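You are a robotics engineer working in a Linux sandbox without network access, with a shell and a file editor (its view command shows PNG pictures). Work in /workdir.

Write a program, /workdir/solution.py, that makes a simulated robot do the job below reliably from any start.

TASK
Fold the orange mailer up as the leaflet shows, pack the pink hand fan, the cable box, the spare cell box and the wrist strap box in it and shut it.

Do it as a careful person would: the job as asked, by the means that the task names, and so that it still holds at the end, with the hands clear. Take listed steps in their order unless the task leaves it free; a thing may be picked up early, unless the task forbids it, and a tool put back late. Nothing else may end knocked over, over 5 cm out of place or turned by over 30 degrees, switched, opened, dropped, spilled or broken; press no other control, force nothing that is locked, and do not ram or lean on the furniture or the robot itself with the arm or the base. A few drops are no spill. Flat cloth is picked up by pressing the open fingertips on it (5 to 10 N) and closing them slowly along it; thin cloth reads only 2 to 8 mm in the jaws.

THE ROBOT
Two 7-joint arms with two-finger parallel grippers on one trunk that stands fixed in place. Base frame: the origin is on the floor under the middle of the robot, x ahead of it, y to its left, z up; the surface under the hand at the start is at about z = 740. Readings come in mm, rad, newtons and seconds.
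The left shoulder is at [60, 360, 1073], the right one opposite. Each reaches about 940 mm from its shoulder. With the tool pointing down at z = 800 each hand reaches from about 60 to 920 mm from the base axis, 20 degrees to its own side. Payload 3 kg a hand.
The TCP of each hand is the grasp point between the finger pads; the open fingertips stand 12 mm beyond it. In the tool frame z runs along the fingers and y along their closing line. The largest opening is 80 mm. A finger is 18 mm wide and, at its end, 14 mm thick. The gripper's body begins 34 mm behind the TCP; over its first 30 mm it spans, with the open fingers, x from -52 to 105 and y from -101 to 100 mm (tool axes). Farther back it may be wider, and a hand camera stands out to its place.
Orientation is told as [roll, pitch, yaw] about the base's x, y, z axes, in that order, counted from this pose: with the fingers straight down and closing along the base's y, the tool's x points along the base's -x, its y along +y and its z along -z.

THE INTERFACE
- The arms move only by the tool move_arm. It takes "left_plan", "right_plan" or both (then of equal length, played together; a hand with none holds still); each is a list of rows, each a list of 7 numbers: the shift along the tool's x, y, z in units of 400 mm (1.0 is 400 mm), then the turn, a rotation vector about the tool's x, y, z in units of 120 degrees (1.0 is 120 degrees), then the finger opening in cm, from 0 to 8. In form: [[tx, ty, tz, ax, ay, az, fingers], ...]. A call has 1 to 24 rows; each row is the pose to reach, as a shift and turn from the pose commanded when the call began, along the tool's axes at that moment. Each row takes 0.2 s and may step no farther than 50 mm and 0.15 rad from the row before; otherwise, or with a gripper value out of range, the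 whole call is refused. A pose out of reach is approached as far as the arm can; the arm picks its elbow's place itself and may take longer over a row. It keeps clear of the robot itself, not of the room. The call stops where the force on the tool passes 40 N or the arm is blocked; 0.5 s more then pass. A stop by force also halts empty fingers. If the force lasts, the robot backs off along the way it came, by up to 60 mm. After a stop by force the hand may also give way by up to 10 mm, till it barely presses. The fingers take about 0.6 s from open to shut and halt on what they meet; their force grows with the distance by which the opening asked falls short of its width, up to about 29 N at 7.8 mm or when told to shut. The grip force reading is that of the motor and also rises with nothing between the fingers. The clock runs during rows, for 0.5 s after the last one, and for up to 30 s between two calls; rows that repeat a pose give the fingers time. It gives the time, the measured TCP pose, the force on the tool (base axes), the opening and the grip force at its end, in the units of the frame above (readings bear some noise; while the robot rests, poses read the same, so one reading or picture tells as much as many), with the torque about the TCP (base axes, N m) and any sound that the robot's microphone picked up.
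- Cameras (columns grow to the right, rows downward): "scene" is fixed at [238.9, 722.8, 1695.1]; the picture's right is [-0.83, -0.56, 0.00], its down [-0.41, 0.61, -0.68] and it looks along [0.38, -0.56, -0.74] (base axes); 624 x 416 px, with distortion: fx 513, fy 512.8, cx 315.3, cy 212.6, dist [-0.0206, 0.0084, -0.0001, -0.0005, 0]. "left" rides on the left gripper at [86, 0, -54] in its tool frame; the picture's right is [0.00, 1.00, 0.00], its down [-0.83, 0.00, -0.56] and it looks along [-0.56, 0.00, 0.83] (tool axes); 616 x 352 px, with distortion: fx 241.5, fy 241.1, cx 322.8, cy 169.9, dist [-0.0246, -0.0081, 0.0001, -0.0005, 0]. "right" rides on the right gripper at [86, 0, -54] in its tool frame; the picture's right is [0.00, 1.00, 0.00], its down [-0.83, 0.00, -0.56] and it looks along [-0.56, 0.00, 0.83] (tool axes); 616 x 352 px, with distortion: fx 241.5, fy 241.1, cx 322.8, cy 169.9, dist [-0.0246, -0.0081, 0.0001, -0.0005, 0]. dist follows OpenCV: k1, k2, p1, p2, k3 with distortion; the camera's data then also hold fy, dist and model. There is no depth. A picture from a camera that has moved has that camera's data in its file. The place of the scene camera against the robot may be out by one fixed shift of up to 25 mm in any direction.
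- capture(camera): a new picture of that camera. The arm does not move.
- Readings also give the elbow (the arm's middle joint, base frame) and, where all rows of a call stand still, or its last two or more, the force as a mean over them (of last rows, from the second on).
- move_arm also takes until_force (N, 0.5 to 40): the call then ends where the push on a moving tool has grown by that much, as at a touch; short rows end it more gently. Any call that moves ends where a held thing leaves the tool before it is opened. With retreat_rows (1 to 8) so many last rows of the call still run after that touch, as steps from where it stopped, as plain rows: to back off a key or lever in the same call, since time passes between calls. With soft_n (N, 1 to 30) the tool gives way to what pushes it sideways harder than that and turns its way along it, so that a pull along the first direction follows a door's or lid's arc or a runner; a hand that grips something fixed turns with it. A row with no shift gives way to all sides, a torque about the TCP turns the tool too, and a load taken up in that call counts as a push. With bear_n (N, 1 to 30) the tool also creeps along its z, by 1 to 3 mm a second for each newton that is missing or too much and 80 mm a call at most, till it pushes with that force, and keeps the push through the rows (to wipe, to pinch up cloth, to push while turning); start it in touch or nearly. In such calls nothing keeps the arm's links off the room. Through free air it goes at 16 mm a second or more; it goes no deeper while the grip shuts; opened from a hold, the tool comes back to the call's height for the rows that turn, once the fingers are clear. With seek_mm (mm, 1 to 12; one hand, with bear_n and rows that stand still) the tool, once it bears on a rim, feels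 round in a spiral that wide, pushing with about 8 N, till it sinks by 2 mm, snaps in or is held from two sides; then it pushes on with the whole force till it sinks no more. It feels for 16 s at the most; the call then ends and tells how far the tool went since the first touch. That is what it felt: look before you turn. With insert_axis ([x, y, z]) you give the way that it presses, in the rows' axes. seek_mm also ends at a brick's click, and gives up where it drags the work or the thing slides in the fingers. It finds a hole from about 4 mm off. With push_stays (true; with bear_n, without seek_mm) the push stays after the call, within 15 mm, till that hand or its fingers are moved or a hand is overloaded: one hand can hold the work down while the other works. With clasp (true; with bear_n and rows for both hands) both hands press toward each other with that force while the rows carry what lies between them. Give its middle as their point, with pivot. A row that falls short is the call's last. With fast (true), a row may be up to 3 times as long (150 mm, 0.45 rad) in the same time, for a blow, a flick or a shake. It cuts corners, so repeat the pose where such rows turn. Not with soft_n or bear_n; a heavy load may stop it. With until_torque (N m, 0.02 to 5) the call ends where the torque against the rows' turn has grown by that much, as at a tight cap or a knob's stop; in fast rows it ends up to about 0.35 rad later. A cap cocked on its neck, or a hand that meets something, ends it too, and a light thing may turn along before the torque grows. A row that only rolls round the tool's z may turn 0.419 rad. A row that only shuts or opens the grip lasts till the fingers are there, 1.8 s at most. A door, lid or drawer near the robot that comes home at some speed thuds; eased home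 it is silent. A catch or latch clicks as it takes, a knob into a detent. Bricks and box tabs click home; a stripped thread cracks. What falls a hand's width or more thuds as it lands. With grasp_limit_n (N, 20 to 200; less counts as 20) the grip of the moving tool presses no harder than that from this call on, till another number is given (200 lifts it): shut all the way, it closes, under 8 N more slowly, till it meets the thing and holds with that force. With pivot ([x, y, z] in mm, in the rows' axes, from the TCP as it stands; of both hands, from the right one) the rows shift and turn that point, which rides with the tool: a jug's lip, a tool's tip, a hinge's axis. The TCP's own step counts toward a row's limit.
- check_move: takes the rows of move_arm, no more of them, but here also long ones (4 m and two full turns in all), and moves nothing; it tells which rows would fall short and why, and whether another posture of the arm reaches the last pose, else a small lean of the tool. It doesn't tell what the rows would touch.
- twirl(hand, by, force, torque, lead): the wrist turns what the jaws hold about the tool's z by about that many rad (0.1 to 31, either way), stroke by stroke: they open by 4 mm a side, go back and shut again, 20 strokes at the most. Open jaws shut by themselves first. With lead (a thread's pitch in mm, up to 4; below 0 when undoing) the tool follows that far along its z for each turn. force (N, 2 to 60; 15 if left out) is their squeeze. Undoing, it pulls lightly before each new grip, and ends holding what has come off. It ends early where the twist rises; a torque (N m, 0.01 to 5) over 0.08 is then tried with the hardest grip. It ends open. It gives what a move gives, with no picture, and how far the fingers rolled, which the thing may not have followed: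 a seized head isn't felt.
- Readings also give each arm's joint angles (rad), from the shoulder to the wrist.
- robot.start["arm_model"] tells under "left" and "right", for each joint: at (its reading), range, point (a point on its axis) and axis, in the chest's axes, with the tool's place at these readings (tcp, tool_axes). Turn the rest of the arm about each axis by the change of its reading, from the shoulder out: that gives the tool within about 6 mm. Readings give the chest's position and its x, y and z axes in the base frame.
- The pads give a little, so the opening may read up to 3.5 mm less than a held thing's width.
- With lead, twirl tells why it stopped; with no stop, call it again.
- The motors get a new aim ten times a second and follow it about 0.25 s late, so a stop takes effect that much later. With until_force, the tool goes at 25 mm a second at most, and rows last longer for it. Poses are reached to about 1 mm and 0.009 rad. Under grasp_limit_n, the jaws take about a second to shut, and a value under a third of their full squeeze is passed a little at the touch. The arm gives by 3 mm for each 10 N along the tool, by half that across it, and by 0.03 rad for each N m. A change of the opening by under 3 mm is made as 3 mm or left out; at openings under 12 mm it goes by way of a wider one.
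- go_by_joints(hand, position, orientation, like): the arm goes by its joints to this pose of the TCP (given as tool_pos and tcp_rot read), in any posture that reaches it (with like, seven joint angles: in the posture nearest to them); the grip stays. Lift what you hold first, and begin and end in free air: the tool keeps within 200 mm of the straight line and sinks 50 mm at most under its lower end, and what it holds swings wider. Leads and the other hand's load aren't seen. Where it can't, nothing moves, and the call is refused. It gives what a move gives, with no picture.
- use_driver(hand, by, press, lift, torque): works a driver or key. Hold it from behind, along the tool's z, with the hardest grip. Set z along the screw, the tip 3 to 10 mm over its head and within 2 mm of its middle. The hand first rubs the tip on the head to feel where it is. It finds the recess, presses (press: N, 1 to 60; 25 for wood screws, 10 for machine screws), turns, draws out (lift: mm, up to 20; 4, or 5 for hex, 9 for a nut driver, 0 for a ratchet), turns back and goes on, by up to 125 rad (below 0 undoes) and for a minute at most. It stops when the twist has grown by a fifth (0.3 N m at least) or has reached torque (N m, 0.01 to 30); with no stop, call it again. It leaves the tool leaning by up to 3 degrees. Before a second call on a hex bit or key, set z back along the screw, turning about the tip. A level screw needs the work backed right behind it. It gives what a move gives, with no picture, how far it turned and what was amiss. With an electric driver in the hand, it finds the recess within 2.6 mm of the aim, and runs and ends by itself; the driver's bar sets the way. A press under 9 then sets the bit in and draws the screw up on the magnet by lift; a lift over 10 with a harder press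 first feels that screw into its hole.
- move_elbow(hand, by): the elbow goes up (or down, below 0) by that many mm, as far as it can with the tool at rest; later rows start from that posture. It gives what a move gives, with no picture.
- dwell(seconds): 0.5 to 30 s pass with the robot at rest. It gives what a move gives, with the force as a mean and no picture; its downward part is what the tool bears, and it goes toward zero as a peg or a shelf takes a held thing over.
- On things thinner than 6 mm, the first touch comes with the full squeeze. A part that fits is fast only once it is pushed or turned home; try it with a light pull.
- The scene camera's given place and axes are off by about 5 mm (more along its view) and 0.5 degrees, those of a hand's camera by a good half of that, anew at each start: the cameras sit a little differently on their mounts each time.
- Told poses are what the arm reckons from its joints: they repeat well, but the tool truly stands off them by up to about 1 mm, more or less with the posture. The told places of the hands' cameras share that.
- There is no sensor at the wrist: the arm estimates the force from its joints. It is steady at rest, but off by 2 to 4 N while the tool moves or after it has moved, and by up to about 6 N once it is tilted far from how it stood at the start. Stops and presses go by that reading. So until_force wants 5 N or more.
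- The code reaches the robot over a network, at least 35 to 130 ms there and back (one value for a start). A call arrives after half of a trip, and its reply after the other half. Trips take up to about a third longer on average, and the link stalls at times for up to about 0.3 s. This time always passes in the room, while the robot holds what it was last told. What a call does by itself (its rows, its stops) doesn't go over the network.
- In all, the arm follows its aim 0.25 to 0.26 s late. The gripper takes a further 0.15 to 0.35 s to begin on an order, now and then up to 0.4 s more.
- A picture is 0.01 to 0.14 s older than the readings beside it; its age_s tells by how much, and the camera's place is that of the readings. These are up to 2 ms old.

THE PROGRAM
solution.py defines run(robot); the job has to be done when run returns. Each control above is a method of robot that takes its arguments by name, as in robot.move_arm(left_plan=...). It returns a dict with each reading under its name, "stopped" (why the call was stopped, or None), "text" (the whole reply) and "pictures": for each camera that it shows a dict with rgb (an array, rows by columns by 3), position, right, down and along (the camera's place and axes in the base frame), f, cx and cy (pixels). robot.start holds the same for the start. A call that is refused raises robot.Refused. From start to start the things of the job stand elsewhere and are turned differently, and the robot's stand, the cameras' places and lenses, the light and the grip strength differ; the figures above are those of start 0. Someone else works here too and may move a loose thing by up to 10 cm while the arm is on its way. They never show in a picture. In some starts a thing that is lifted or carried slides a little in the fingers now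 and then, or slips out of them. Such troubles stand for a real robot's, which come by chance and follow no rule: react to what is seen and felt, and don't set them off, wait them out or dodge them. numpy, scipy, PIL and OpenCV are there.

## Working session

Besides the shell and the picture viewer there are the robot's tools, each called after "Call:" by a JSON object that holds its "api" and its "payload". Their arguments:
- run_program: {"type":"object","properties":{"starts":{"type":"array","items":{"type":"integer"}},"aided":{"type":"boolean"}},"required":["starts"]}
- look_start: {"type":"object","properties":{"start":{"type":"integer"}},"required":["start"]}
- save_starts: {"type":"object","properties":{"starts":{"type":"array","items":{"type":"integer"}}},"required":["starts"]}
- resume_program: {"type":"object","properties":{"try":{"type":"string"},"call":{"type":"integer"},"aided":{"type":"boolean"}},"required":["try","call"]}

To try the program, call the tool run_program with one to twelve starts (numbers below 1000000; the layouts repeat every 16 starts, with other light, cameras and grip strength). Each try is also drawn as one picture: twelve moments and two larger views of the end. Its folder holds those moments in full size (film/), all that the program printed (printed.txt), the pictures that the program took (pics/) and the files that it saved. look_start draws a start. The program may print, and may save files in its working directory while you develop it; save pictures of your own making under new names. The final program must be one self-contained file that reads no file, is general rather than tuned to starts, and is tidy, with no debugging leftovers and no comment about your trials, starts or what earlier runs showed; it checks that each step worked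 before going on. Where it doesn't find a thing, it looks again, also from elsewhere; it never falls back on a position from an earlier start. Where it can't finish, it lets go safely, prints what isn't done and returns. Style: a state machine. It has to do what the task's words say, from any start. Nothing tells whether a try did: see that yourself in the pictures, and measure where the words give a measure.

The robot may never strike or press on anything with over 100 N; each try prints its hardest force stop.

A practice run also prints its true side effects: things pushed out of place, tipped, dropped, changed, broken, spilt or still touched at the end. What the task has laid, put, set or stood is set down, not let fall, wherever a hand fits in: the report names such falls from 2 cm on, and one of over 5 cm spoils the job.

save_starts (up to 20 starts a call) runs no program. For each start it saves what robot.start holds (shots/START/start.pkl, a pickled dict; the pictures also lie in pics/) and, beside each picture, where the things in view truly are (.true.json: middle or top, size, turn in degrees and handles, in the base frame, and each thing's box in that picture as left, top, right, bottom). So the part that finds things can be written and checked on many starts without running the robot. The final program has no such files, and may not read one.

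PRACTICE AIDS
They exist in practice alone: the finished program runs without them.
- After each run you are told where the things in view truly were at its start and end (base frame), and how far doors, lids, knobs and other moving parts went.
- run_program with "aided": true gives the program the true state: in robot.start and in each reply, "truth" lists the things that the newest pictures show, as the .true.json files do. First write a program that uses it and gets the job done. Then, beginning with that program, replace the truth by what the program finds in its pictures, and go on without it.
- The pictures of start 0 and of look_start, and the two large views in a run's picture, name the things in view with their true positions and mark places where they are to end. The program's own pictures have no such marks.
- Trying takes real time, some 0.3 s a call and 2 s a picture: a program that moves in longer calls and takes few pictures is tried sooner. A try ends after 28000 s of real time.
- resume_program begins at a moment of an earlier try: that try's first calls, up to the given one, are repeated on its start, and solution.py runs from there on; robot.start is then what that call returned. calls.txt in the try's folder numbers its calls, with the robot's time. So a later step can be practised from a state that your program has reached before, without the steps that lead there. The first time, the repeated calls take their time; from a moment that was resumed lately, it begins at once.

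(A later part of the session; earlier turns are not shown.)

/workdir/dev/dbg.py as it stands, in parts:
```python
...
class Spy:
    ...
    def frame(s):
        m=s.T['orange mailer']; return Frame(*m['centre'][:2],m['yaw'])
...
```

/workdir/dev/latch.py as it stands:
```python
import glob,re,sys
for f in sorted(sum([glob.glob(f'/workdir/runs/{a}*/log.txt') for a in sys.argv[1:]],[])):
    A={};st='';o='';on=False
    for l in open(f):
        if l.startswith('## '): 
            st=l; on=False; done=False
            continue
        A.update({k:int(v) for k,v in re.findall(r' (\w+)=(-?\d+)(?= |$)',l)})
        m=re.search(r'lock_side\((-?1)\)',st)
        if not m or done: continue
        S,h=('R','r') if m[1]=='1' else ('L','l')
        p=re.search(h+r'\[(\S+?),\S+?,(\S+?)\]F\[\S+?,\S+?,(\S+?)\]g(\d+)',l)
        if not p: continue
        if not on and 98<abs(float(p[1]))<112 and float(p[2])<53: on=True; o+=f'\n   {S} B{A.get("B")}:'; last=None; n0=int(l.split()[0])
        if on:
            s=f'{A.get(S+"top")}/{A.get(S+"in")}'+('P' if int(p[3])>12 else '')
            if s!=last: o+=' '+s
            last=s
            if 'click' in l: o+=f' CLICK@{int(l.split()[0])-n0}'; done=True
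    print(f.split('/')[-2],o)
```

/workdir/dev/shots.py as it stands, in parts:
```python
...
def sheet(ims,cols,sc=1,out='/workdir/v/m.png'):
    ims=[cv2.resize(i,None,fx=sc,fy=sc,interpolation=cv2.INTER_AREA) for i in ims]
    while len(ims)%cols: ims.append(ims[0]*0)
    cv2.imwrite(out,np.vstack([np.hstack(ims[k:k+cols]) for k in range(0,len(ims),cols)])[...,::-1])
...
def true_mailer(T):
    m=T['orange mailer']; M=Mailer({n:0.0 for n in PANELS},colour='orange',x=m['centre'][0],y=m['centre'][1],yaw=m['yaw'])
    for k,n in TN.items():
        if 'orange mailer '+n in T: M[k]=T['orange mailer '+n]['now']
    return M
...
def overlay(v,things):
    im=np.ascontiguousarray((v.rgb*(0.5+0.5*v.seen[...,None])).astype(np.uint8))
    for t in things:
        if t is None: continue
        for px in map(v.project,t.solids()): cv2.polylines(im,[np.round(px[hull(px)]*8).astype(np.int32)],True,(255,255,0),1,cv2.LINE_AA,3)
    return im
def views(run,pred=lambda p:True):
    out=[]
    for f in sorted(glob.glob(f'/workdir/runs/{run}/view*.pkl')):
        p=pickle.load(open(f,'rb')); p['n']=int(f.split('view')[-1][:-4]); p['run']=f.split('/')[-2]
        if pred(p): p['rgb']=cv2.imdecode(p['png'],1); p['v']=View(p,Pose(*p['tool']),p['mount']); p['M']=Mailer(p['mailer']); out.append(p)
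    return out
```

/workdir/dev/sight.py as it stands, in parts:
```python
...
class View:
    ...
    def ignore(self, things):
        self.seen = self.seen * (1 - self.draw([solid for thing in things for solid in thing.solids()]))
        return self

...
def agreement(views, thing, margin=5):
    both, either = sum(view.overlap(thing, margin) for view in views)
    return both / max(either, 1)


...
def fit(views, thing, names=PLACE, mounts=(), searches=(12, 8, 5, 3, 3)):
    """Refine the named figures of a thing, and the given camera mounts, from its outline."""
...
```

```bash
cd /workdir; dev/s 076 | cut -c1-900; python dev/latch.py 076
```

```text
== runs/076_start80
 | 0 survey | 15 flap(front) | 35 mv(front) | 47 flap(tuck) | 66 park(fan) | 84 mv(front) | 97 raise_back(-1) | 125 ears(1) | 157 ears(-1) | 189 lock(1) | 240 lock(-1) | 299 pack(fan) | 328 stow_fan(fan) | 344 pack(cell) | 372 pack(cable) | 401 pack(strap) | 429 wing(1) | 447 wing(-1) | 465 shut(-1) Rw=59/89 | end 501
== runs/076_start81
 | 0 survey | 15 flap(front) | 35 mv(front) | 47 flap(tuck) | 66 mv(front) | 78 park(fan) | 96 raise_back(-1) | 124 ears(1) | 156 ears(-1) | 188 lock(1) | 243 lock(-1) | 298 pack(fan) | 327 stow_fan(fan) | 343 pack(cell) | 372 pack(cable) | 399 pack(strap) | 427 wing(1) | 444 wing(-1) | 461 shut(-1) Rw=56/89 | end 497
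== runs/076_start83
 | 0 survey | 15 flap(front) | 34 mv(front) | 48 flap(tuck) | 67 mv(front) | 79 park(fan) | 98 raise_back(1) | 126 ears(1) | 159 ears(-1) | 191 lock(1) | 252 lock(-1) | 311 pack(fan) | 340 stow_fan(fan) | 356 pack(cell) | FAIL pack(cell): the cell is no longer there | 362 recover | 377 search_goods(1) | 398 pack(cell) | 426 pack(cable) | 455 pack(strap) | FAIL pack(strap): stopped in row 6 (right hand): the held thing left the tool; the commanded po | 466 recover | 481 search_goods(3) | 502 pack(strap) | 529 wing(1) | 546 wing(-1) | 563 shut(1) Rw=113/89 Lw=112/89 | end 598
== runs/076_start85
 | 0 survey | 15 flap(tuck) | 35 park(cable) | 53 mv(tuck) | 66 flap(front) | 86 park(fan) | 104 mv(front) | 116 raise_back(1) | 145 ears(1) | 177 ears(-1) | 209 lock(1) | 262 lock(-1) | 316 pack(fan) | 345 stow_fan(fan) | 360 pack(cell) | 389 pack(cable) | 417 pack(strap) A0.90 | 445 wing(1) A0.92 | 463 wing(-1) Lw=88/84 A0.92 | 481 shut(1) Lw=78/89 | end 517
== runs/076_start86
 | 0 survey | 15 flap(front) | FAIL flap(front): the edge slipped off the fingers | 25 recover | 39 flap(front) | 62 mv(front) | 74 flap(tuck) | 93 park(fan) | 111 mv(front) | 123 raise_back(1) | 151 ears(1) | 183 ears(-1) | 216 lock(1) | 267 lock(-1) | 322 pack(fan) | 352 stow_fan(fan) | 367 pack(cell) | 395 pack(cable) | 423 pack(strap) | 452 wing(1) | 470 wing(-1) | 488 shut(1) Rw=111/89 Lw=112/89 | end 524
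== runs/076_start87
 | 0 survey | 15 flap(front) | FAIL flap(front): stopped in row 7 (right hand): the force on the tool passed its limit at 40 N | 25 recover | 36 flap(front) | 56 flap(tuck) | 74 mv(front) | 86 park(fan) | 104 raise_back(1) | 132 ears(1) | 164 ears(-1) | 196 lock(1) | 255 lock(-1) | 309 pack(fan) | 338 stow_fan(fan) | 354 pack(cell) | 382 pack(cable) | 411 pack(strap) | 439 wing(1) | 456 wing(-1) | 474 shut(1) lid=127/91 tuck=127/89 Rw=108/89 Lw=109/89 | end 509
== runs/076_start91
 | 0 survey | 15 flap(front) | 35 mv(front) | 48 flap(tuck) | 66 park(cable) | 84 mv(front) | 97 park(fan) | 115 raise_back(1) | 143 ears(1) | 175 ears(-1) | 207 lock(1) | 256 lock(-1) | 325 pack(fan) | 354 stow_fan(fan) | 370 pack(cell) | 398 pack(cable) | 426 pack(strap) | 454 wing(1) | 472 wing(-1) | 489 shut(1) Rw=78/89 | end 524
== runs/076_start92
 | 0 survey | 15 flap(front) | 36 park(fan) | 54 flap(tuck) | FAIL flap(tuck): the edge slipped off the fingers | 67 recover | 77 flap(tuck) | 98 park(cell) | 116 park(cable) | 135 mv(front) | 149 raise_back(-1) | 176 ears(1) | 208 ears(-1) | 241 lock(1) | 295 lock(-1) | 355 pack(fan) | 384 stow_fan(fan) | 400 pack(cell) | 429 pack(cable) | 458 pack(strap) | 487 wing(1) | 504 wing(-1) | 522 shut(-1) Rw=113/89 Lw=112/89 | end 558
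== runs/076_start93
 | 0 survey | 15 flap(tuck) | 33 mv(tuck) | 46 flap(front) | 67 park(fan) | 86 mv(front) | 100 raise_back(1) | 128 ears(1) | 160 ears(-1) | 192 lock(1) | 257 lock(-1) | 316 pack(fan) | 345 stow_fan(fan) | 361 pack(cell) | 390 pack(cable) | 418 pack(strap) | 447 wing(1) | 466 wing(-1) | 484 shut(1) lid=132/91 Rw=113/89 Lw=113/89 | end 520
== runs/076_start94
 | 0 survey | 15 flap(front) | FAIL flap(front): the edge slipped off the fingers | 25 recover | 36 flap(front) | 57 mv(front) | FAIL mv(front): the mailer has been moved | 59 recover | 69 mv(front) | FAIL mv(front): the mailer has been moved | 71 recover | 81 mv(front) | FAIL mv(front): the mailer has been moved | 83 recover | 95 mv(front) | FAIL mv(front): the mailer has been moved | 97 recover | 107 mv(front) | FAIL mv(front): the mailer has been moved | 109 recover | 119 mv(front) | FAIL mv(front): the mailer has been moved | 121 recover | 133 mv(front) | FAIL mv(front): the mailer has been moved | 135 recover | 147 mv(front) | FAIL mv(front): the mailer has been moved
076_start80 
   R B83: 68/88 68/100 68/111 72/108P 82/99P CLICK@7
   L B88: 99/56 97/65 90/76 91/71 82/85 84/78 77/92 82/83 73/98 71/102P 71/105 74/106 80/100P CLICK@16
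076_start81 
   R B82: 60/96 60/106 62/117 66/114P 76/104P 79/102 79/102P 84/96P CLICK@13
   L B88: 99/56 98/65 89/77 90/71 80/88 80/84 72/101 79/89 76/105 85/96P CLICK@11
076_start83 
   R B81: 48/105 50/113 53/115 59/121 60/120P 66/114P 68/112 69/111P 80/100P 80/100 80/100P 80/100
   L B88: 100/55 98/64 91/74 93/68 86/80 87/75 78/91 82/82 74/97 72/102P 71/105P 76/105 81/100P CLICK@16
076_start85 
   R B84: 80/76 84/83 69/108 72/108 80/100P CLICK@10
   L B88: 99/58 95/68 82/86 87/77 76/94 80/86 70/110 80/100P CLICK@10
076_start86 
   R B82: 68/88 69/100 71/109 75/106P 81/99P CLICK@9
   L B88: 98/59 95/69 86/80 87/75 72/102 77/91 80/100 CLICK@8
076_start87 
   R B84: 6/68 6/74 6/85 6/82 6/97 6/91 6/98 6/92 6/96 6/97P 6/100P 6/111 6/100P CLICK@16
   L B88: 99/56 94/69 87/80 89/75 82/86 80/82 76/96 80/86 78/92 73/99P 90/90P CLICK@12
076_start91 
   R B84: 77/80 78/91 73/107 80/100P CLICK@6
   L B88: 98/57 98/64 94/70 90/70 86/81 88/74 82/86 85/78 80/88 80/90P 79/91P 75/95 79/86 74/97 79/87 73/99 78/89 75/96 70/106P 75/106 79/101P 84/96P CLICK@27
076_start92 
   R B82: 62/93 62/104 64/116 64/116P 71/109P 71/109 71/109P 80/100P CLICK@12
   L B88: 99/53 98/65 93/71 89/70 87/79 89/72 84/83 84/78 82/86 82/87P 79/91P 78/103 82/99P CLICK@17
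076_start93 
   R B86: 98/56 97/66 88/78 86/75 79/90 83/82 78/93 80/85 74/98 70/104P 70/108P 71/108 70/110 70/110P 70/110 71/110P 82/98P CLICK@23
   L B88: 99/57 97/66 90/75 90/70 79/89 83/81 74/97 80/87 72/101 70/104P 70/105P 74/105 81/100P CLICK@16
076_start94 
```

```bash
cd /workdir && cat dev/sight.py; cat dev/shots.py; ls runs/076_start94
```

```text
import cv2
from scipy import ndimage
from model import *
# ---------------------------------------------------------------- seeing

ANGLE_SPREAD = 20.0                          # how far a crease may be off its guess, degrees


def hull(pixels):
    return cv2.convexHull(pixels.astype(np.float32), returnPoints=False).ravel()


def sample(image, pixels, outside=0.0, order=1):
    return ndimage.map_coordinates(image, [pixels[..., 1], pixels[..., 0]], order=order, cval=outside)


class View:
    """An undistorted picture of a hand camera, with the hand's own parts masked."""

    def __init__(self, picture, tool, mount):
        self.focal, self.centre = vec(picture["f"], picture["fy"]), vec(picture["cx"], picture["cy"])
        lens = np.vstack([np.column_stack([np.diag(self.focal), self.centre]), UP])
        rgb = cv2.undistort(np.ascontiguousarray(picture["rgb"]), lens, np.array(picture["dist"]))
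        self.rgb = cv2.GaussianBlur(rgb.astype(np.float32), (0, 0), 0.7)
        self.position = np.array(picture["position"], float)
        self.axes = np.column_stack([picture[name] for name in ("right", "down", "along")])
        self.mount, self.tints = mount, {}
        half = tool.gap / 2
        finger = vec((half - 5, 17), (half + 20, 17), (half + 36, -34), (half - 12, -34))
        parts = [slab(finger * (s, 1), -14, 14)[:, [2, 0, 1]] for s in SIDES]
        parts.append(slab(rectangle(-25, 25, -150, 150), -50, -30))
        self.seen = 1 - self.draw([part @ tool.R.T + tool.p for part in parts])

    def project(self, points):
        local = ((points - self.position) @ self.axes - self.mount[:3]) @ cv2.Rodrigues(np.radians(self.mount[3:]))[0]
        return local[..., :2] / np.maximum(local[..., 2:], 10) * self.focal + self.centre

    def on_plane(self, pixel, height):
        ray = self.axes @ np.r_[(pixel - self.centre) / self.focal, 1]
        return self.position + ray * (TABLE_Z + height - self.position[2]) / min(ray[2], -1e-3)

    def draw(self, solids):
        image = np.zeros(self.rgb.shape[:2], np.float32)
        for pixels in map(self.project, solids):
            cv2.fillConvexPoly(image, np.round(pixels[hull(pixels)] * 8).astype(np.int32), 1.0, shift=3)
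        return image

    def ignore(self, things):
        self.seen = self.seen * (1 - self.draw([solid for thing in things for solid in thing.solids()]))
        return self

    def centred(self, thing, spot):
        """The thing, shifted so that the middle of its outline is seen at the spot."""
        rows, columns = np.nonzero(self.draw(thing.solids()) * self.seen)
        if not len(rows):
            return thing
        return thing.moved(spot - self.on_plane(vec(columns.mean(), rows.mean()), spot[2] - TABLE_Z))

    def shows(self, thing):
        return sample(self.seen, self.project(np.vstack(thing.solids()))).min() > 0.5

    def tint(self, colour):
        """About 1 where a pixel has that colour and 0 on the grey table."""
        if colour not in self.tints:
            r, g, b = cv2.split(self.rgb)
            if colour == "pale":
                least = self.rgb.min(2)
                value = (least / (cv2.medianBlur(least.astype(np.uint8), 151) + 1.0) - 1) / 0.8 * (b > 0.85 * g)
            elif colour == "white":
                value = self.tint("pale") * (self.rgb.min(2) > 0.8 * self.rgb.max(2))
            else:
                more, less, grey, full, gate = {"orange": (r, g, -0.03, 0.29, b < 0.97 * g),
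                                                "pink": (r, g, -0.04, 0.18, b > 0.92 * g),
                                                "blue": (b, r, 0.05, 0.27, b > g),
                                                "green": (g, r, 0.03, 0.23, g > b)}[colour]
                value = ((more - less) / (more + less + 40) - grey) / (full - grey) * gate
            self.tints[colour] = np.clip(value, 0, 1).astype(np.float32)
        return self.tints[colour]

    def strength(self, colour):
        """Like tint, but print and gloss count as part of the goods."""
        return self.tint(colour) if colour in ("orange", "white") else np.maximum(self.tint(colour), self.tint("pale"))

    def overlap(self, thing, margin=5):
        """Pixels where the thing is expected and its colour is seen, and where either is."""
        expected = self.draw(thing.solids())
        found = (self.strength(thing["colour"]) > 0.5) * cv2.dilate(expected, np.ones((2 * margin + 1,) * 2))
        return vec((expected * found * self.seen).sum(), (np.maximum(expected, found) * self.seen).sum())

    def match_outline(self, thing, search):
        """Pair points on the thing's expected outline with the edges of its colour nearby.
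        Returns a function from the thing's corners to the weighted misses in pixels."""
        solids = thing.solids()
        corners = np.vstack(solids)
        ends, start = [], 0
        for pixels in map(self.project, solids):
            ring = hull(pixels)
            for i, j in zip(ring, np.roll(ring, -1)):
                count = min(int(np.linalg.norm(pixels[j] - pixels[i]) / 4), 40)
                ends += [(start + i, start + j, (k + 0.5) / count) for k in range(count)]
            start += len(pixels)
        i, j, t = np.array(ends).reshape(-1, 3).T
        i, j, t = i.astype(int), j.astype(int), t[:, None]
        along = self.project(corners[j]) - self.project(corners[i])
        outward = along[:, ::-1] * (1, -1) / np.linalg.norm(along, axis=1, keepdims=True)
        expected = self.project(corners[i] * (1 - t) + corners[j] * t)
        steps = np.arange(-search - 1, search + 2)
        lines = expected[:, None] + steps[:, None] * outward[:, None]
        level = sample(self.strength(thing["colour"]), lines) - 0.5
        falls = (level[:, :-1] > 0) & (level[:, 1:] <= 0)
        offsets = np.where(falls, steps[:-1] + level[:, :-1] / np.maximum(-np.diff(level), 1e-6), np.inf)
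        offset = offsets[np.arange(len(i)), np.abs(offsets).argmin(1)]
        use = (np.isfinite(offset) & (sample(self.seen, lines).min(1) > 0.9)
               & (sample(self.draw(solids), expected + 3 * outward) < 0.1))
        # Upright faces are often too dark to tell, so edges on the table count less.
        weight = np.where(np.minimum(corners[i, 2], corners[j, 2]) > TABLE_Z + 1, 1.0, 0.4)
        i, j, t, outward, weight = i[use], j[use], t[use], outward[use], weight[use]
        edge = expected[use] + offset[use, None] * outward
        return lambda c: weight * ((self.project(c[i] * (1 - t) + c[j] * t) - edge) * outward).sum(1)


def agreement(views, thing, margin=5):
    both, either = sum(view.overlap(thing, margin) for view in views)
    return both / max(either, 1)


def cover(views, thing):
    """The pixels of its colour that the thing would explain, less the others that it would hide."""
    return sum((view.draw(thing.solids()) * view.seen * np.sign(view.strength(thing["colour"]) - 0.5)).sum() for view in views)


def fit(views, thing, names=PLACE, mounts=(), searches=(12, 8, 5, 3, 3)):
    """Refine the named figures of a thing, and the given camera mounts, from its outline."""
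    spread = np.r_[np.full(len(names), ANGLE_SPREAD), np.tile([3, 3, 3, 0.4, 0.4, 0.4], len(mounts))]
    guess = np.r_[[thing[name] for name in names], np.zeros(6 * len(mounts))]

    def adopt(values):
        for mount, part in zip(mounts, values[len(names):].reshape(-1, 6)):
            mount[:] = part
        return thing.but(zip(names, values))

    def misses(values):
        corners = np.vstack(adopt(values).solids())
        return np.concatenate([match(corners) for match in matches])

    values = guess.copy()
    for search in searches:
        matches = [view.match_outline(adopt(values), search) for view in views]
        miss = misses(values)
        slope = np.column_stack([misses(values + step) - miss for step in 0.01 * np.eye(len(values))]) / 0.01
        change = np.zeros(len(values))
        for _ in range(4):
            weighted = slope.T / (1 + ((miss + slope @ change) / (search / 4)) ** 2)
            change = np.linalg.solve(weighted @ slope + np.diag(spread ** -2),
                                     (guess - values) / spread ** 2 - weighted @ miss)
        values += change
    return adopt(values)


def search_place(views, mailer, radius, spin):
    """The place near the mailer's last one at which most of it falls on orange pixels."""
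    points = np.array([0.85 * c + 0.15 * corners.mean(0) for corners in mailer.shape() for c in corners[len(corners) // 2:]])
    steps = np.arange(-radius, radius + 1, 14.0)
    shifts = np.stack(np.meshgrid(steps, steps, [0.0]), -1).reshape(-1, 1, 3)
    images = [cv2.blur(view.strength("orange") - 0.5, (7, 7)) * view.seen for view in views]
    found = []
    for yaw in mailer["yaw"] + np.arange(-spin, spin + 1, 5.0):
        placed = mailer.but({"yaw": yaw}).frame().point(points) + shifts
        score = sum(sample(image, view.project(placed), order=0).sum(1) for view, image in zip(views, images))
        dx, dy, _ = shifts[score.argmax(), 0]
        found.append(mailer.but(zip(PLACE, (mailer["x"] + dx, mailer["y"] + dy, yaw))))
    return max(found, key=lambda candidate: agreement(views, candidate, 30))


def find_good(views, good, plausible, whole=True, least=0.65):
    """The best match for one of the goods, in any posture, at a plausible spot; else None."""
    found = []
    size = np.ptp(np.vstack(good.postures()[0].shape()), axis=0)
    for view in views:
        blobs = (view.tint(good["colour"]) * view.seen > 0.5).astype(np.uint8)
        blobs = cv2.morphologyEx(blobs, cv2.MORPH_OPEN, np.ones((3, 3)))
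        _, _, stats, middles = cv2.connectedComponentsWithStats(cv2.morphologyEx(blobs, cv2.MORPH_CLOSE, np.ones((5, 5))))
        for area, middle in zip(stats[1:, cv2.CC_STAT_AREA], middles[1:]):
            spot = view.on_plane(middle, size[2] / 2)
            scale = view.focal[0] / ((spot - view.position) @ view.axes[:, 2])
            if not (0.2 < area / (size[0] * size[1] * scale ** 2) < 3.5 and plausible(spot)):
                continue
            for rank, posture in enumerate(good.postures()):
                turned = [view.centred(posture.but(zip(PLACE, (*spot[:2], yaw))), spot) for yaw in range(0, good.period, 20)]
                best = fit([view], max(turned, key=lambda t: view.overlap(t, 0)[0]), searches=(int(25 * scale) + 3, 6, 3))
                best = fit(views, best, searches=(4, 3))
                scores = sorted((agreement([v], best, round(8 * scale)) for v in views if v.shows(best) or not whole),
                                reverse=True)
                if scores and scores[0] > least and plausible(best.frame().origin):
                    found.append((sum(scores[:2]) * (0.96 if rank else 1) * (1 if view.shows(best) else 0.85), best))
    return max(found, key=lambda pair: pair[0], default=(0, None))[1]


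class Ground:
    """A map of the table: its front edge and the distance to the nearest foreign thing."""

    CELL, CORNER, SHAPE = 5.0, vec(150, -750), (200, 300)

    def __init__(self, views, things):
        cells = np.stack(np.indices(self.SHAPE), -1) * self.CELL + self.CORNER
        points = np.dstack([cells, np.full(self.SHAPE, TABLE_Z)])
        middle = np.abs(cells - (570, -50)).max(2, where=[True, False], initial=0) < 150
        bare, other = np.zeros((2, *self.SHAPE), bool)
        for view in views:
            hidden = cv2.dilate(view.draw([solid for thing in things for solid in thing.solids()]), np.ones((9, 9)))
            pixels = view.project(points)
            seen = sample(view.seen * (1 - hidden), pixels) > 0.9
            r, g, b = (np.log(sample(cv2.blur(c, (3, 3)), pixels) + 5) for c in cv2.split(view.rgb))
            shade = np.dstack([r - g, b - g, g])
            off = shade - np.median(shade[seen & middle & (np.abs(cells[..., 1]) < 480)], 0)
            grey = np.linalg.norm(off / (0.1, 0.07, 0.55), axis=2) < 1
            bare |= seen & grey
            other |= seen & ~grey
        bare = ndimage.binary_opening(bare, iterations=2)
        parts, _ = ndimage.label(bare)
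        bare = np.isin(parts, parts[middle & bare])
        first = bare.argmax(0)
        sighted = bare.any(0) & other[first - 2, np.arange(self.SHAPE[1])]
        self.edge = self.CORNER[0] + self.CELL * np.median(first[sighted])
        past_edge = cells[..., 0] > self.edge + 20
        self.span = cells[0, (bare & past_edge & (cells[..., 0] < self.edge + 400)).sum(0) > 8, 1][[0, -1]]
        on_table = past_edge & (cells[..., 1] > self.span[0] + 15) & (cells[..., 1] < self.span[1] - 15)
        taken = ndimage.binary_opening(other & ~bare & on_table, iterations=2)
        self.covered = ndimage.binary_closing(taken, iterations=3)
        taken = np.maximum.accumulate(taken, 0)          # what is behind a thing is not known
        rim = cells[taken & ~ndimage.binary_erosion(taken, border_value=1)][::2]
        self.obstacles = np.column_stack([rim, np.full(len(rim), TABLE_Z + 150)])
        self.distance = ndimage.distance_transform_edt(~taken) * self.CELL

    def bears(self, point):
        return self.edge - 10 < point[0] < 920 and self.span[0] - 10 < point[1] < self.span[1] + 10

    def look_up(self, grid, points):
        return sample(grid, ((np.atleast_2d(points)[:, :2] - self.CORNER) / self.CELL)[:, ::-1], order=0)

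    def is_covered(self, point):
        return self.look_up(self.covered, point)[0]

    def is_free(self, points, room):
        """Whether all points lie on the table with that much room around them."""
        x, y, _ = points.T
        return (x.min() > self.edge + room and self.span[0] + room / 2 < y.min() and y.max() < self.span[1] - room / 2
                and self.look_up(self.distance, points).min() > room)


def refit_mailer(views, mailer, loose):
    """The mailer's place and crease angles; the loose creases may be off by any amount."""
    mailer = fit(views, mailer, searches=(12, 8))
    for name in loose:
        likely = mailer[name]
        mailer = max((mailer.but({name: angle}) for angle in (likely, *range(1, 122, 12))),
                     key=lambda m: cover(views, m) * (1 - abs(m[name] - likely) / 20000))
    mailer = fit(views, mailer, (*PLACE, *(name for name in PANELS if mailer[name])), searches=(8, 5, 3, 3))
    return mailer.but({"lid": max(mailer["lid"], -5)})


def locate_mailer(views, mailer, expected):
    """The mailer after a piece of work; expected holds the angles that the work should have left."""
    fits = [refit_mailer(views, mailer.but(expected), expected)]
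    if agreement(views, fits[0], 30) < 0.93:
        bent = [name for name in PANELS if mailer[name] or name in expected]
        guesses = mailer, search_place(views, mailer, 126, 40), search_place(views, mailer.but(expected), 126, 40)
        fits += [refit_mailer(views, guess, bent) for guess in guesses]
    return max(fits, key=lambda candidate: cover(views, candidate) * (1 if candidate is fits[0] else 0.99))
import pickle,glob,cv2,numpy as np
def shots(run):
    A=pickle.load(open(f'/workdir/runs/{run}/aims.pkl','rb')); out=[]
    for f in sorted(glob.glob(f'/workdir/runs/{run}/shot*.pkl')):
        p=pickle.load(open(f,'rb')); p['n']=int(f[-7:-4]); p['aim']=A[max(k for k in A if k<=p['n'])]; out.append(p)
    return out
def sheet(ims,cols,sc=1,out='/workdir/v/m.png'):
    ims=[cv2.resize(i,None,fx=sc,fy=sc,interpolation=cv2.INTER_AREA) for i in ims]
    while len(ims)%cols: ims.append(ims[0]*0)
    cv2.imwrite(out,np.vstack([np.hstack(ims[k:k+cols]) for k in range(0,len(ims),cols)])[...,::-1])
from sight import *
NAMES={'hand fan':'pink hand fan'}
TN={'front':'front wall','back':'back wall','lid':'lid','tuck':'tuck flap'}
for s,w in ((1,'right'),(-1,'left')):
    TN.update({('front ear',s):w+' front ear',('back ear',s):w+' back ear',('wing',s):w+' lid wing',('outer',s):w+' outer wall',('rim',s):w+' wall top',('inner',s):w+' inner wall'})
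def true_mailer(T):
    m=T['orange mailer']; M=Mailer({n:0.0 for n in PANELS},colour='orange',x=m['centre'][0],y=m['centre'][1],yaw=m['yaw'])
    for k,n in TN.items():
        if 'orange mailer '+n in T: M[k]=T['orange mailer '+n]['now']
    return M
def fine_mailer(T):
    "pose from all flat panel centres"
    M=true_mailer(T); loc={'front':(0,-106.5),'back':(0,106.5),'lid':(0,211.35)}
    for s in SIDES: loc.update({('outer',s):(s*150.8,0),('rim',s):(s*191.7,0),('inner',s):(s*232.2,0)})
    A=[(0,0)];B=[T['orange mailer']['centre'][:2]]
    for k,v in loc.items():
        if 'orange mailer '+TN[k] in T: A.append(v); B.append(T['orange mailer '+TN[k]]['centre'][:2])
    A=np.array(A)@[1,1j]; B=np.array(B)@[1,1j]; r=((B-B.mean())*np.conj(A-A.mean())).sum(); r/=abs(r); t=B.mean()-r*A.mean()
    return M.but(dict(x=t.real,y=t.imag,yaw=np.degrees(np.angle(r))))
def view(p,mounts):
    h=p['cam']; return View(p,Pose(*p['aim'][h]),mounts[h])
def overlay(v,things):
    im=np.ascontiguousarray((v.rgb*(0.5+0.5*v.seen[...,None])).astype(np.uint8))
    for t in things:
        if t is None: continue
        for px in map(v.project,t.solids()): cv2.polylines(im,[np.round(px[hull(px)]*8).astype(np.int32)],True,(255,255,0),1,cv2.LINE_AA,3)
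    return im
def views(run,pred=lambda p:True):
    out=[]
    for f in sorted(glob.glob(f'/workdir/runs/{run}/view*.pkl')):
        p=pickle.load(open(f,'rb')); p['n']=int(f.split('view')[-1][:-4]); p['run']=f.split('/')[-2]
        if pred(p): p['rgb']=cv2.imdecode(p['png'],1); p['v']=View(p,Pose(*p['tool']),p['mount']); p['M']=Mailer(p['mailer']); out.append(p)
    return out
calls.txt
film
film.png
joints.txt
log.txt
pics
printed.txt
solution.py
state015.pkl
state036.pkl
state057.pkl
state069.pkl
state081.pkl
state095.pkl
state107.pkl
state119.pkl
state133.pkl
state147.pkl
view002.pkl
view003.pkl
view005.pkl
view006.pkl
view008.pkl
view009.pkl
view014.pkl
view015.pkl
view017.pkl
view035.pkl
view036.pkl
view038.pkl
view056.pkl
view057.pkl
view059.pkl
view068.pkl
view069.pkl
view071.pkl
view080.pkl
view081.pkl
view083.pkl
view094.pkl
view095.pkl
view097.pkl
view106.pkl
view107.pkl
view109.pkl
view118.pkl
view119.pkl
view121.pkl
view132.pkl
view133.pkl
view135.pkl
view146.pkl
view147.pkl
view149.pkl
```

```bash
cd /workdir/dev && cat > t12.py <<'E'
"confirm stats"
import sys
from shots import *
from collections import defaultdict
ims=[];S=defaultdict(list)
for run in sys.argv[1:]:
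  for p in views(run+'*',lambda p:p['tag']=='confirm'):
    v=[p['v']];M=p['M']; f=fit(v,M); sh=np.linalg.norm(f.frame().origin-M.frame().origin); a=agreement(v,M,30)
    t=true_mailer(p['T']); e=np.linalg.norm(t.frame().origin-M.frame().origin)
    S[p['state'].split('(')[0]].append((sh,a,agreement(v,f,30)))
    if sh>6 or a<0.8:
        print(p['run'],p['n'],p['state'],'shift %.1f agree %.2f -> %.2f err %.1f'%(sh,a,agreement(v,f,30),e))
        if len(ims)<8 and not(p['run'].endswith('94') and p['n']>60): ims+=[overlay(v[0],[M]),overlay(v[0],[f])]
for k,v in S.items(): v=np.array(v); print(k,len(v),'shift',np.percentile(v[:,0],[50,90,100]).round(1),'agree',np.percentile(v[:,1],[50,10,0]).round(2))
if ims: sheet(ims,2)
E
python t12.py 076 072
```

```text
076_start80 431 turn_wing(1) shift 1.4 agree 0.76 -> 0.76 err 0.3
076_start80 449 turn_wing(-1) shift 0.5 agree 0.77 -> 0.77 err 0.3
076_start81 429 turn_wing(1) shift 1.0 agree 0.73 -> 0.74 err 0.6
076_start81 446 turn_wing(-1) shift 3.1 agree 0.73 -> 0.75 err 0.8
076_start83 531 turn_wing(1) shift 1.9 agree 0.73 -> 0.75 err 0.5
076_start83 548 turn_wing(-1) shift 2.0 agree 0.75 -> 0.77 err 0.4
076_start85 447 turn_wing(1) shift 2.5 agree 0.75 -> 0.76 err 1.5
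076_start85 465 turn_wing(-1) shift 1.2 agree 0.77 -> 0.78 err 1.4
076_start86 454 turn_wing(1) shift 1.0 agree 0.72 -> 0.72 err 0.7
076_start86 472 turn_wing(-1) shift 2.5 agree 0.73 -> 0.75 err 1.9
076_start87 441 turn_wing(1) shift 0.6 agree 0.77 -> 0.76 err 0.7
076_start87 458 turn_wing(-1) shift 1.3 agree 0.74 -> 0.75 err 0.5
076_start91 456 turn_wing(1) shift 2.0 agree 0.74 -> 0.76 err 0.9
076_start91 474 turn_wing(-1) shift 1.3 agree 0.76 -> 0.76 err 0.9
076_start92 489 turn_wing(1) shift 1.5 agree 0.74 -> 0.75 err 0.7
076_start92 506 turn_wing(-1) shift 1.2 agree 0.74 -> 0.74 err 0.9
076_start93 449 turn_wing(1) shift 0.1 agree 0.77 -> 0.77 err 0.8
076_start93 468 turn_wing(-1) shift 1.3 agree 0.76 -> 0.77 err 0.6
076_start94 59 move_mailer(front) shift 11.5 agree 0.98 -> 0.98 err 1.1
076_start94 71 move_mailer(front) shift 10.6 agree 0.98 -> 0.98 err 1.3
076_start94 83 move_mailer(front) shift 11.1 agree 0.97 -> 0.98 err 1.3
076_start94 97 move_mailer(front) shift 13.7 agree 0.97 -> 0.98 err 1.3
076_start94 109 move_mailer(front) shift 10.9 agree 0.98 -> 0.98 err 1.3
076_start94 121 move_mailer(front) shift 11.2 agree 0.97 -> 0.98 err 1.3
076_start94 135 move_mailer(front) shift 10.1 agree 0.98 -> 0.98 err 1.3
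076_start94 149 move_mailer(front) shift 11.8 agree 0.98 -> 0.98 err 1.2
072_start64 37 move_mailer(front) shift 8.6 agree 0.95 -> 0.98 err 0.9
072_start64 420 turn_wing(1) shift 0.8 agree 0.76 -> 0.77 err 0.9
072_start64 438 turn_wing(-1) shift 1.2 agree 0.78 -> 0.79 err 1.3
072_start64 503 move_mailer(front) shift 3.8 agree 0.78 -> 0.79 err 5.9
072_start64 520 move_mailer(front) shift 3.7 agree 0.79 -> 0.80 err 1.3
072_start64 536 move_mailer(front) shift 3.0 agree 0.78 -> 0.76 err 1.1
072_start64 552 move_mailer(front) shift 9.2 agree 0.78 -> 0.78 err 0.8
072_start64 567 move_mailer(front) shift 13.0 agree 0.74 -> 0.80 err 1.2
072_start66 440 turn_wing(1) shift 1.4 agree 0.76 -> 0.77 err 0.9
072_start66 458 turn_wing(-1) shift 1.4 agree 0.76 -> 0.77 err 1.1
072_start72 489 turn_wing(1) shift 1.0 agree 0.76 -> 0.77 err 0.6
072_start72 506 turn_wing(-1) shift 0.8 agree 0.76 -> 0.77 err 1.1
072_start73 404 turn_wing(1) shift 0.6 agree 0.76 -> 0.77 err 1.1
072_start73 422 turn_wing(-1) shift 0.4 agree 0.76 -> 0.76 err 0.4
072_start74 410 turn_wing(1) shift 1.8 agree 0.76 -> 0.78 err 1.0
072_start74 427 turn_wing(-1) shift 0.9 agree 0.76 -> 0.76 err 1.1
072_start78 487 turn_wing(1) shift 0.5 agree 0.74 -> 0.74 err 2.5
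072_start78 504 turn_wing(-1) shift 2.2 agree 0.71 -> 0.72 err 2.0
072_start79 450 turn_wing(1) shift 3.2 agree 0.72 -> 0.75 err 0.8
072_start79 468 turn_wing(-1) shift 1.4 agree 0.75 -> 0.77 err 1.5
072_start84 429 turn_wing(1) shift 1.6 agree 0.75 -> 0.77 err 0.9
072_start84 446 turn_wing(-1) shift 1.4 agree 0.78 -> 0.78 err 1.2
raise_flap 43 shift [2.3 4.1 5.5] agree [0.95 0.92 0.89]
move_mailer 44 shift [ 3.  11.1 13.7] agree [0.98 0.84 0.74]
raise_back 17 shift [0.6 1.3 1.8] agree [0.97 0.97 0.96]
turn_ears 34 shift [0.6 1.4 1.6] agree [0.94 0.93 0.91]
lock_side 34 shift [0.9 1.5 2.7] agree [0.97 0.96 0.94]
turn_wing 34 shift [1.3 2.4 3.2] agree [0.76 0.73 0.71]
shut 17 shift [1.5 2.6 3.5] agree [0.87 0.85 0.84]
```

```bash
cd /workdir/dev && python - <<'E'
import re
s=open('t12.py').read()
s=s.replace("v=[p['v']];M=p['M'];","st=max(f for f in glob.glob(f\"/workdir/runs/{p['run']}/state*.pkl\") if int(f[-7:-4])<=p['n']); v=[p['v'].ignore(pickle.load(open(st,'rb'))['scene']['packed'].values())];M=p['M'];").replace("from shots import *","from shots import *\nimport job")
s=s.replace("if sh>6 or a<0.8:","if (sh>6 or a<0.8) and not (p['run']=='072_start64' and p['n']>480):")
open('t12.py','w').write(s)
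E
python t12.py 076 072
```

```text
076_start94 59 move_mailer(front) shift 11.5 agree 0.98 -> 0.98 err 1.1
076_start94 71 move_mailer(front) shift 10.6 agree 0.98 -> 0.98 err 1.3
076_start94 83 move_mailer(front) shift 11.1 agree 0.97 -> 0.98 err 1.3
076_start94 97 move_mailer(front) shift 13.7 agree 0.97 -> 0.98 err 1.3
076_start94 109 move_mailer(front) shift 10.9 agree 0.98 -> 0.98 err 1.3
076_start94 121 move_mailer(front) shift 11.2 agree 0.97 -> 0.98 err 1.3
076_start94 135 move_mailer(front) shift 10.1 agree 0.98 -> 0.98 err 1.3
076_start94 149 move_mailer(front) shift 11.8 agree 0.98 -> 0.98 err 1.2
072_start64 37 move_mailer(front) shift 8.6 agree 0.95 -> 0.98 err 0.9
raise_flap 43 shift [2.3 4.1 5.5] agree [0.95 0.92 0.89]
move_mailer 44 shift [ 3.  11.1 13.7] agree [0.98 0.83 0.72]
raise_back 17 shift [0.6 1.3 1.8] agree [0.97 0.97 0.96]
turn_ears 34 shift [0.6 1.4 1.6] agree [0.94 0.93 0.91]
lock_side 34 shift [0.9 1.5 2.7] agree [0.97 0.96 0.94]
turn_wing 34 shift [1.3 2.4 3.2] agree [0.95 0.93 0.88]
shut 17 shift [1.5 2.6 3.5] agree [0.94 0.92 0.91]/workdir/dev/t12.py:9: DeprecationWarning: Pickle, copy, and deepcopy support will be removed from itertools in Python 3.14.
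  st=max(f for f in glob.glob(f"/workdir/runs/{p['run']}/state*.pkl") if int(f[-7:-4])<=p['n']); v=[p['v'].ignore(pickle.load(open(st,'rb'))['scene']['packed'].values())];M=p['M']; f=fit(v,M); sh=np.linalg.norm(f.frame().origin-M.frame().origin); a=agreement(v,M,30)
```

View /workdir/v/m.png

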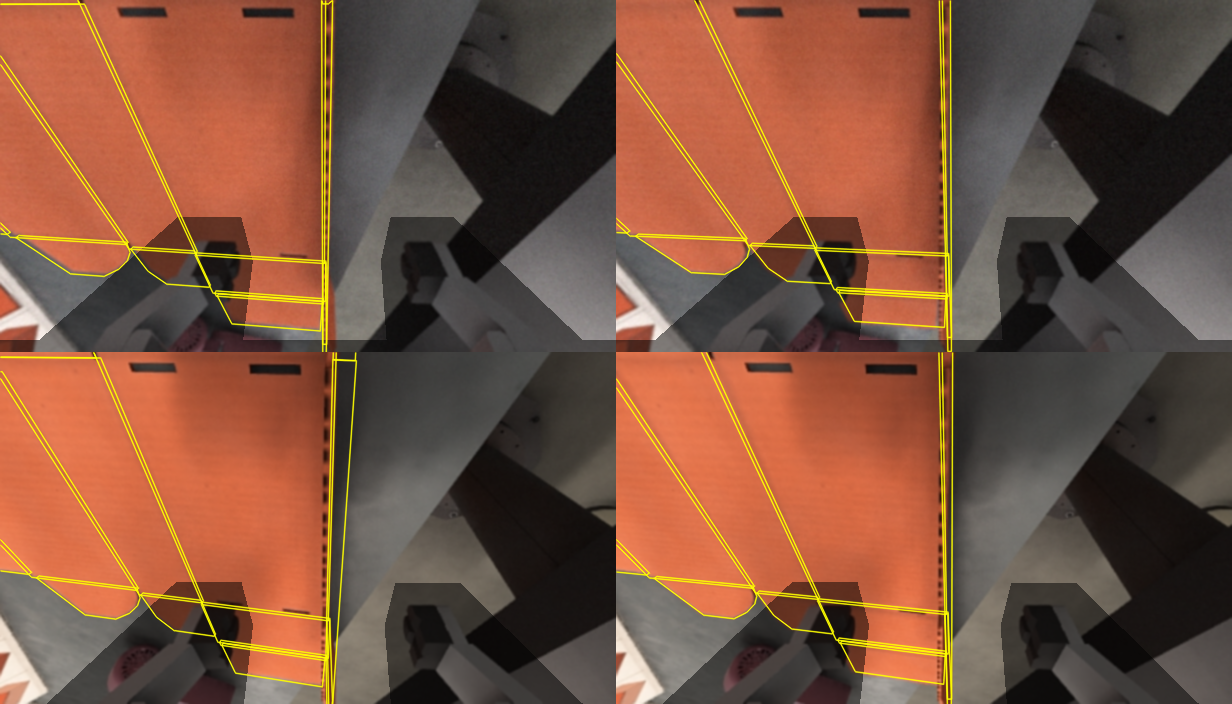

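```bash
cd /workdir && for r in 83 85 87 92; do echo == $r; awk '/^## .*lock_side\(1\)/{on=1} on&&/^## /{print substr($0,1,40)} on&&/click/{c=1} on&&c&&/(Rtop|Ltop)=(8|9)[0-9]|click/{print substr($0,1,170)}' runs/076_start$r/log.txt | grep -v "pack\|stow\|recover\|search" | sed 's/M\[[^ ]* //' | awk '!/lock_side\(-1/{ if(!skip||/click/){print; skip=0} } /lock_side\(-1/{print; skip=1}' | head -24; done
```

```text
== 83
## 191 lock_side(1) t=397
230  l[-87.2,-69.3,53.1]F[1,0,-2]g6  lsw19 !heard: click,click
  seen 513,-11,-90 agree 0.97 err -0.1,-1.4,-0.3 Rfe=90/90 Rbe=90/90 Rout=90/90 Rtop=90/81 Rin=90/99
## 252 lock_side(-1) t=507
292  l[-109.9,-2.7,45.6]F[1,2,16]g9.5 Lin=100 Ltop=81 !heard: click,click
293  l[-110.3,-3.1,44.9]F[1,5,13]g9.7 Lin=91 Ltop=89
  seen 514,-11,-90 agree 0.96 err 0.2,0.7,0.2 Lfe=90/90 Lbe=90/90 Lout=90/90 Ltop=90/89 Lin=90/90
## 529 turn_wing(1) t=906
## 546 turn_wing(-1) t=950
## 563 shut(1) t=995
579  r[-25.3,-11.0,138.9]F[0,-1,4]g0 B=91 Lin=86 Ltop=94 Lw=89 lid=58 rsw18
## end 598
== 85
## 209 lock_side(1) t=411
243  r[110.6,-2.1,46.4]F[-6,3,18]g9.5 Rin=100 Rtop=80 !heard: click,click
244  r[110.3,-1.6,45.4]F[-4,4,16]g9.5 Rin=92 Rtop=88
  seen 499,-27,-90 agree 0.97 err -0.3,1.4,0.3 Rfe=90/90 Rbe=90/90 Rout=90/90 Rtop=90/88 Rin=90/92
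## 262 lock_side(-1) t=498
296  l[-109.8,-3.1,45.9]F[2,2,18]g9.5 Lin=100 Ltop=80 !heard: click,click
297  l[-109.5,-1.4,44.9]F[1,4,14]g9.8 Lin=91 Ltop=90
  seen 500,-25,-89 agree 0.95 err -0.3,1.3,0.2 Lfe=90/90 Lbe=90/90 Lout=90/90 Ltop=90/90 Lin=90/90
## 445 turn_wing(1) t=784
## 463 turn_wing(-1) t=829
## 481 shut(1) t=877
## end 517
== 87
## 196 lock_side(1) t=377
236  r[109.8,-2.3,45.8]F[2,2,23]g9.4 Rin=100 !heard: click,click
249  cap Rtop=90
  seen 441,-10,-91 agree 0.97 err -0.8,0.9,0.4 Rfe=90/90 Rbe=90/nan Rout=90/90 Rtop=90/90 Rin=90/90
## 255 lock_side(-1) t=478
291  l[-110.2,-2.0,44.8]F[1,1,19]g9.8 Lin=90 Ltop=90 !heard: click,click
  seen 442,-9,-90 agree 0.96 err -0.2,0.6,-0.0 Lfe=90/90 Lbe=90/90 Lout=90/90 Ltop=90/90 Lin=90/89
## 439 turn_wing(1) t=768
## 456 turn_wing(-1) t=811
## 474 shut(1) t=858
496  r[-25.9,-66.2,93.1]F[2,0,4]g70 Lin=88 Ltop=91 lid=87 tuck=92
## end 509
== 92
## 241 lock_side(1) t=452
277  r[110.5,-1.8,46.1]F[-1,0,22]g9.7 Rin=100 Rtop=80 !heard: click,click
  seen 502,9,-91 agree 0.98 err 0.1,-0.3,-0.1 Rfe=90/90 Rbe=90/90 Rout=90/90 Rtop=90/80 Rin=90/99
## 295 lock_side(-1) t=544
336  l[-111.1,-1.8,45.5]F[-1,2,16]g9.7 Lin=99 Ltop=82 !heard: click,click
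337  l[-111.4,-2.1,44.7]F[-1,3,14]g9.7 Lin=91 Ltop=90
  seen 502,9,-91 agree 0.97 err 0.5,1.1,0.0 Lfe=90/90 Lbe=90/90 Lout=90/90 Ltop=90/90 Lin=90/90
## 487 turn_wing(1) t=830
## 504 turn_wing(-1) t=872
## 522 shut(-1) t=916
## end 558
```

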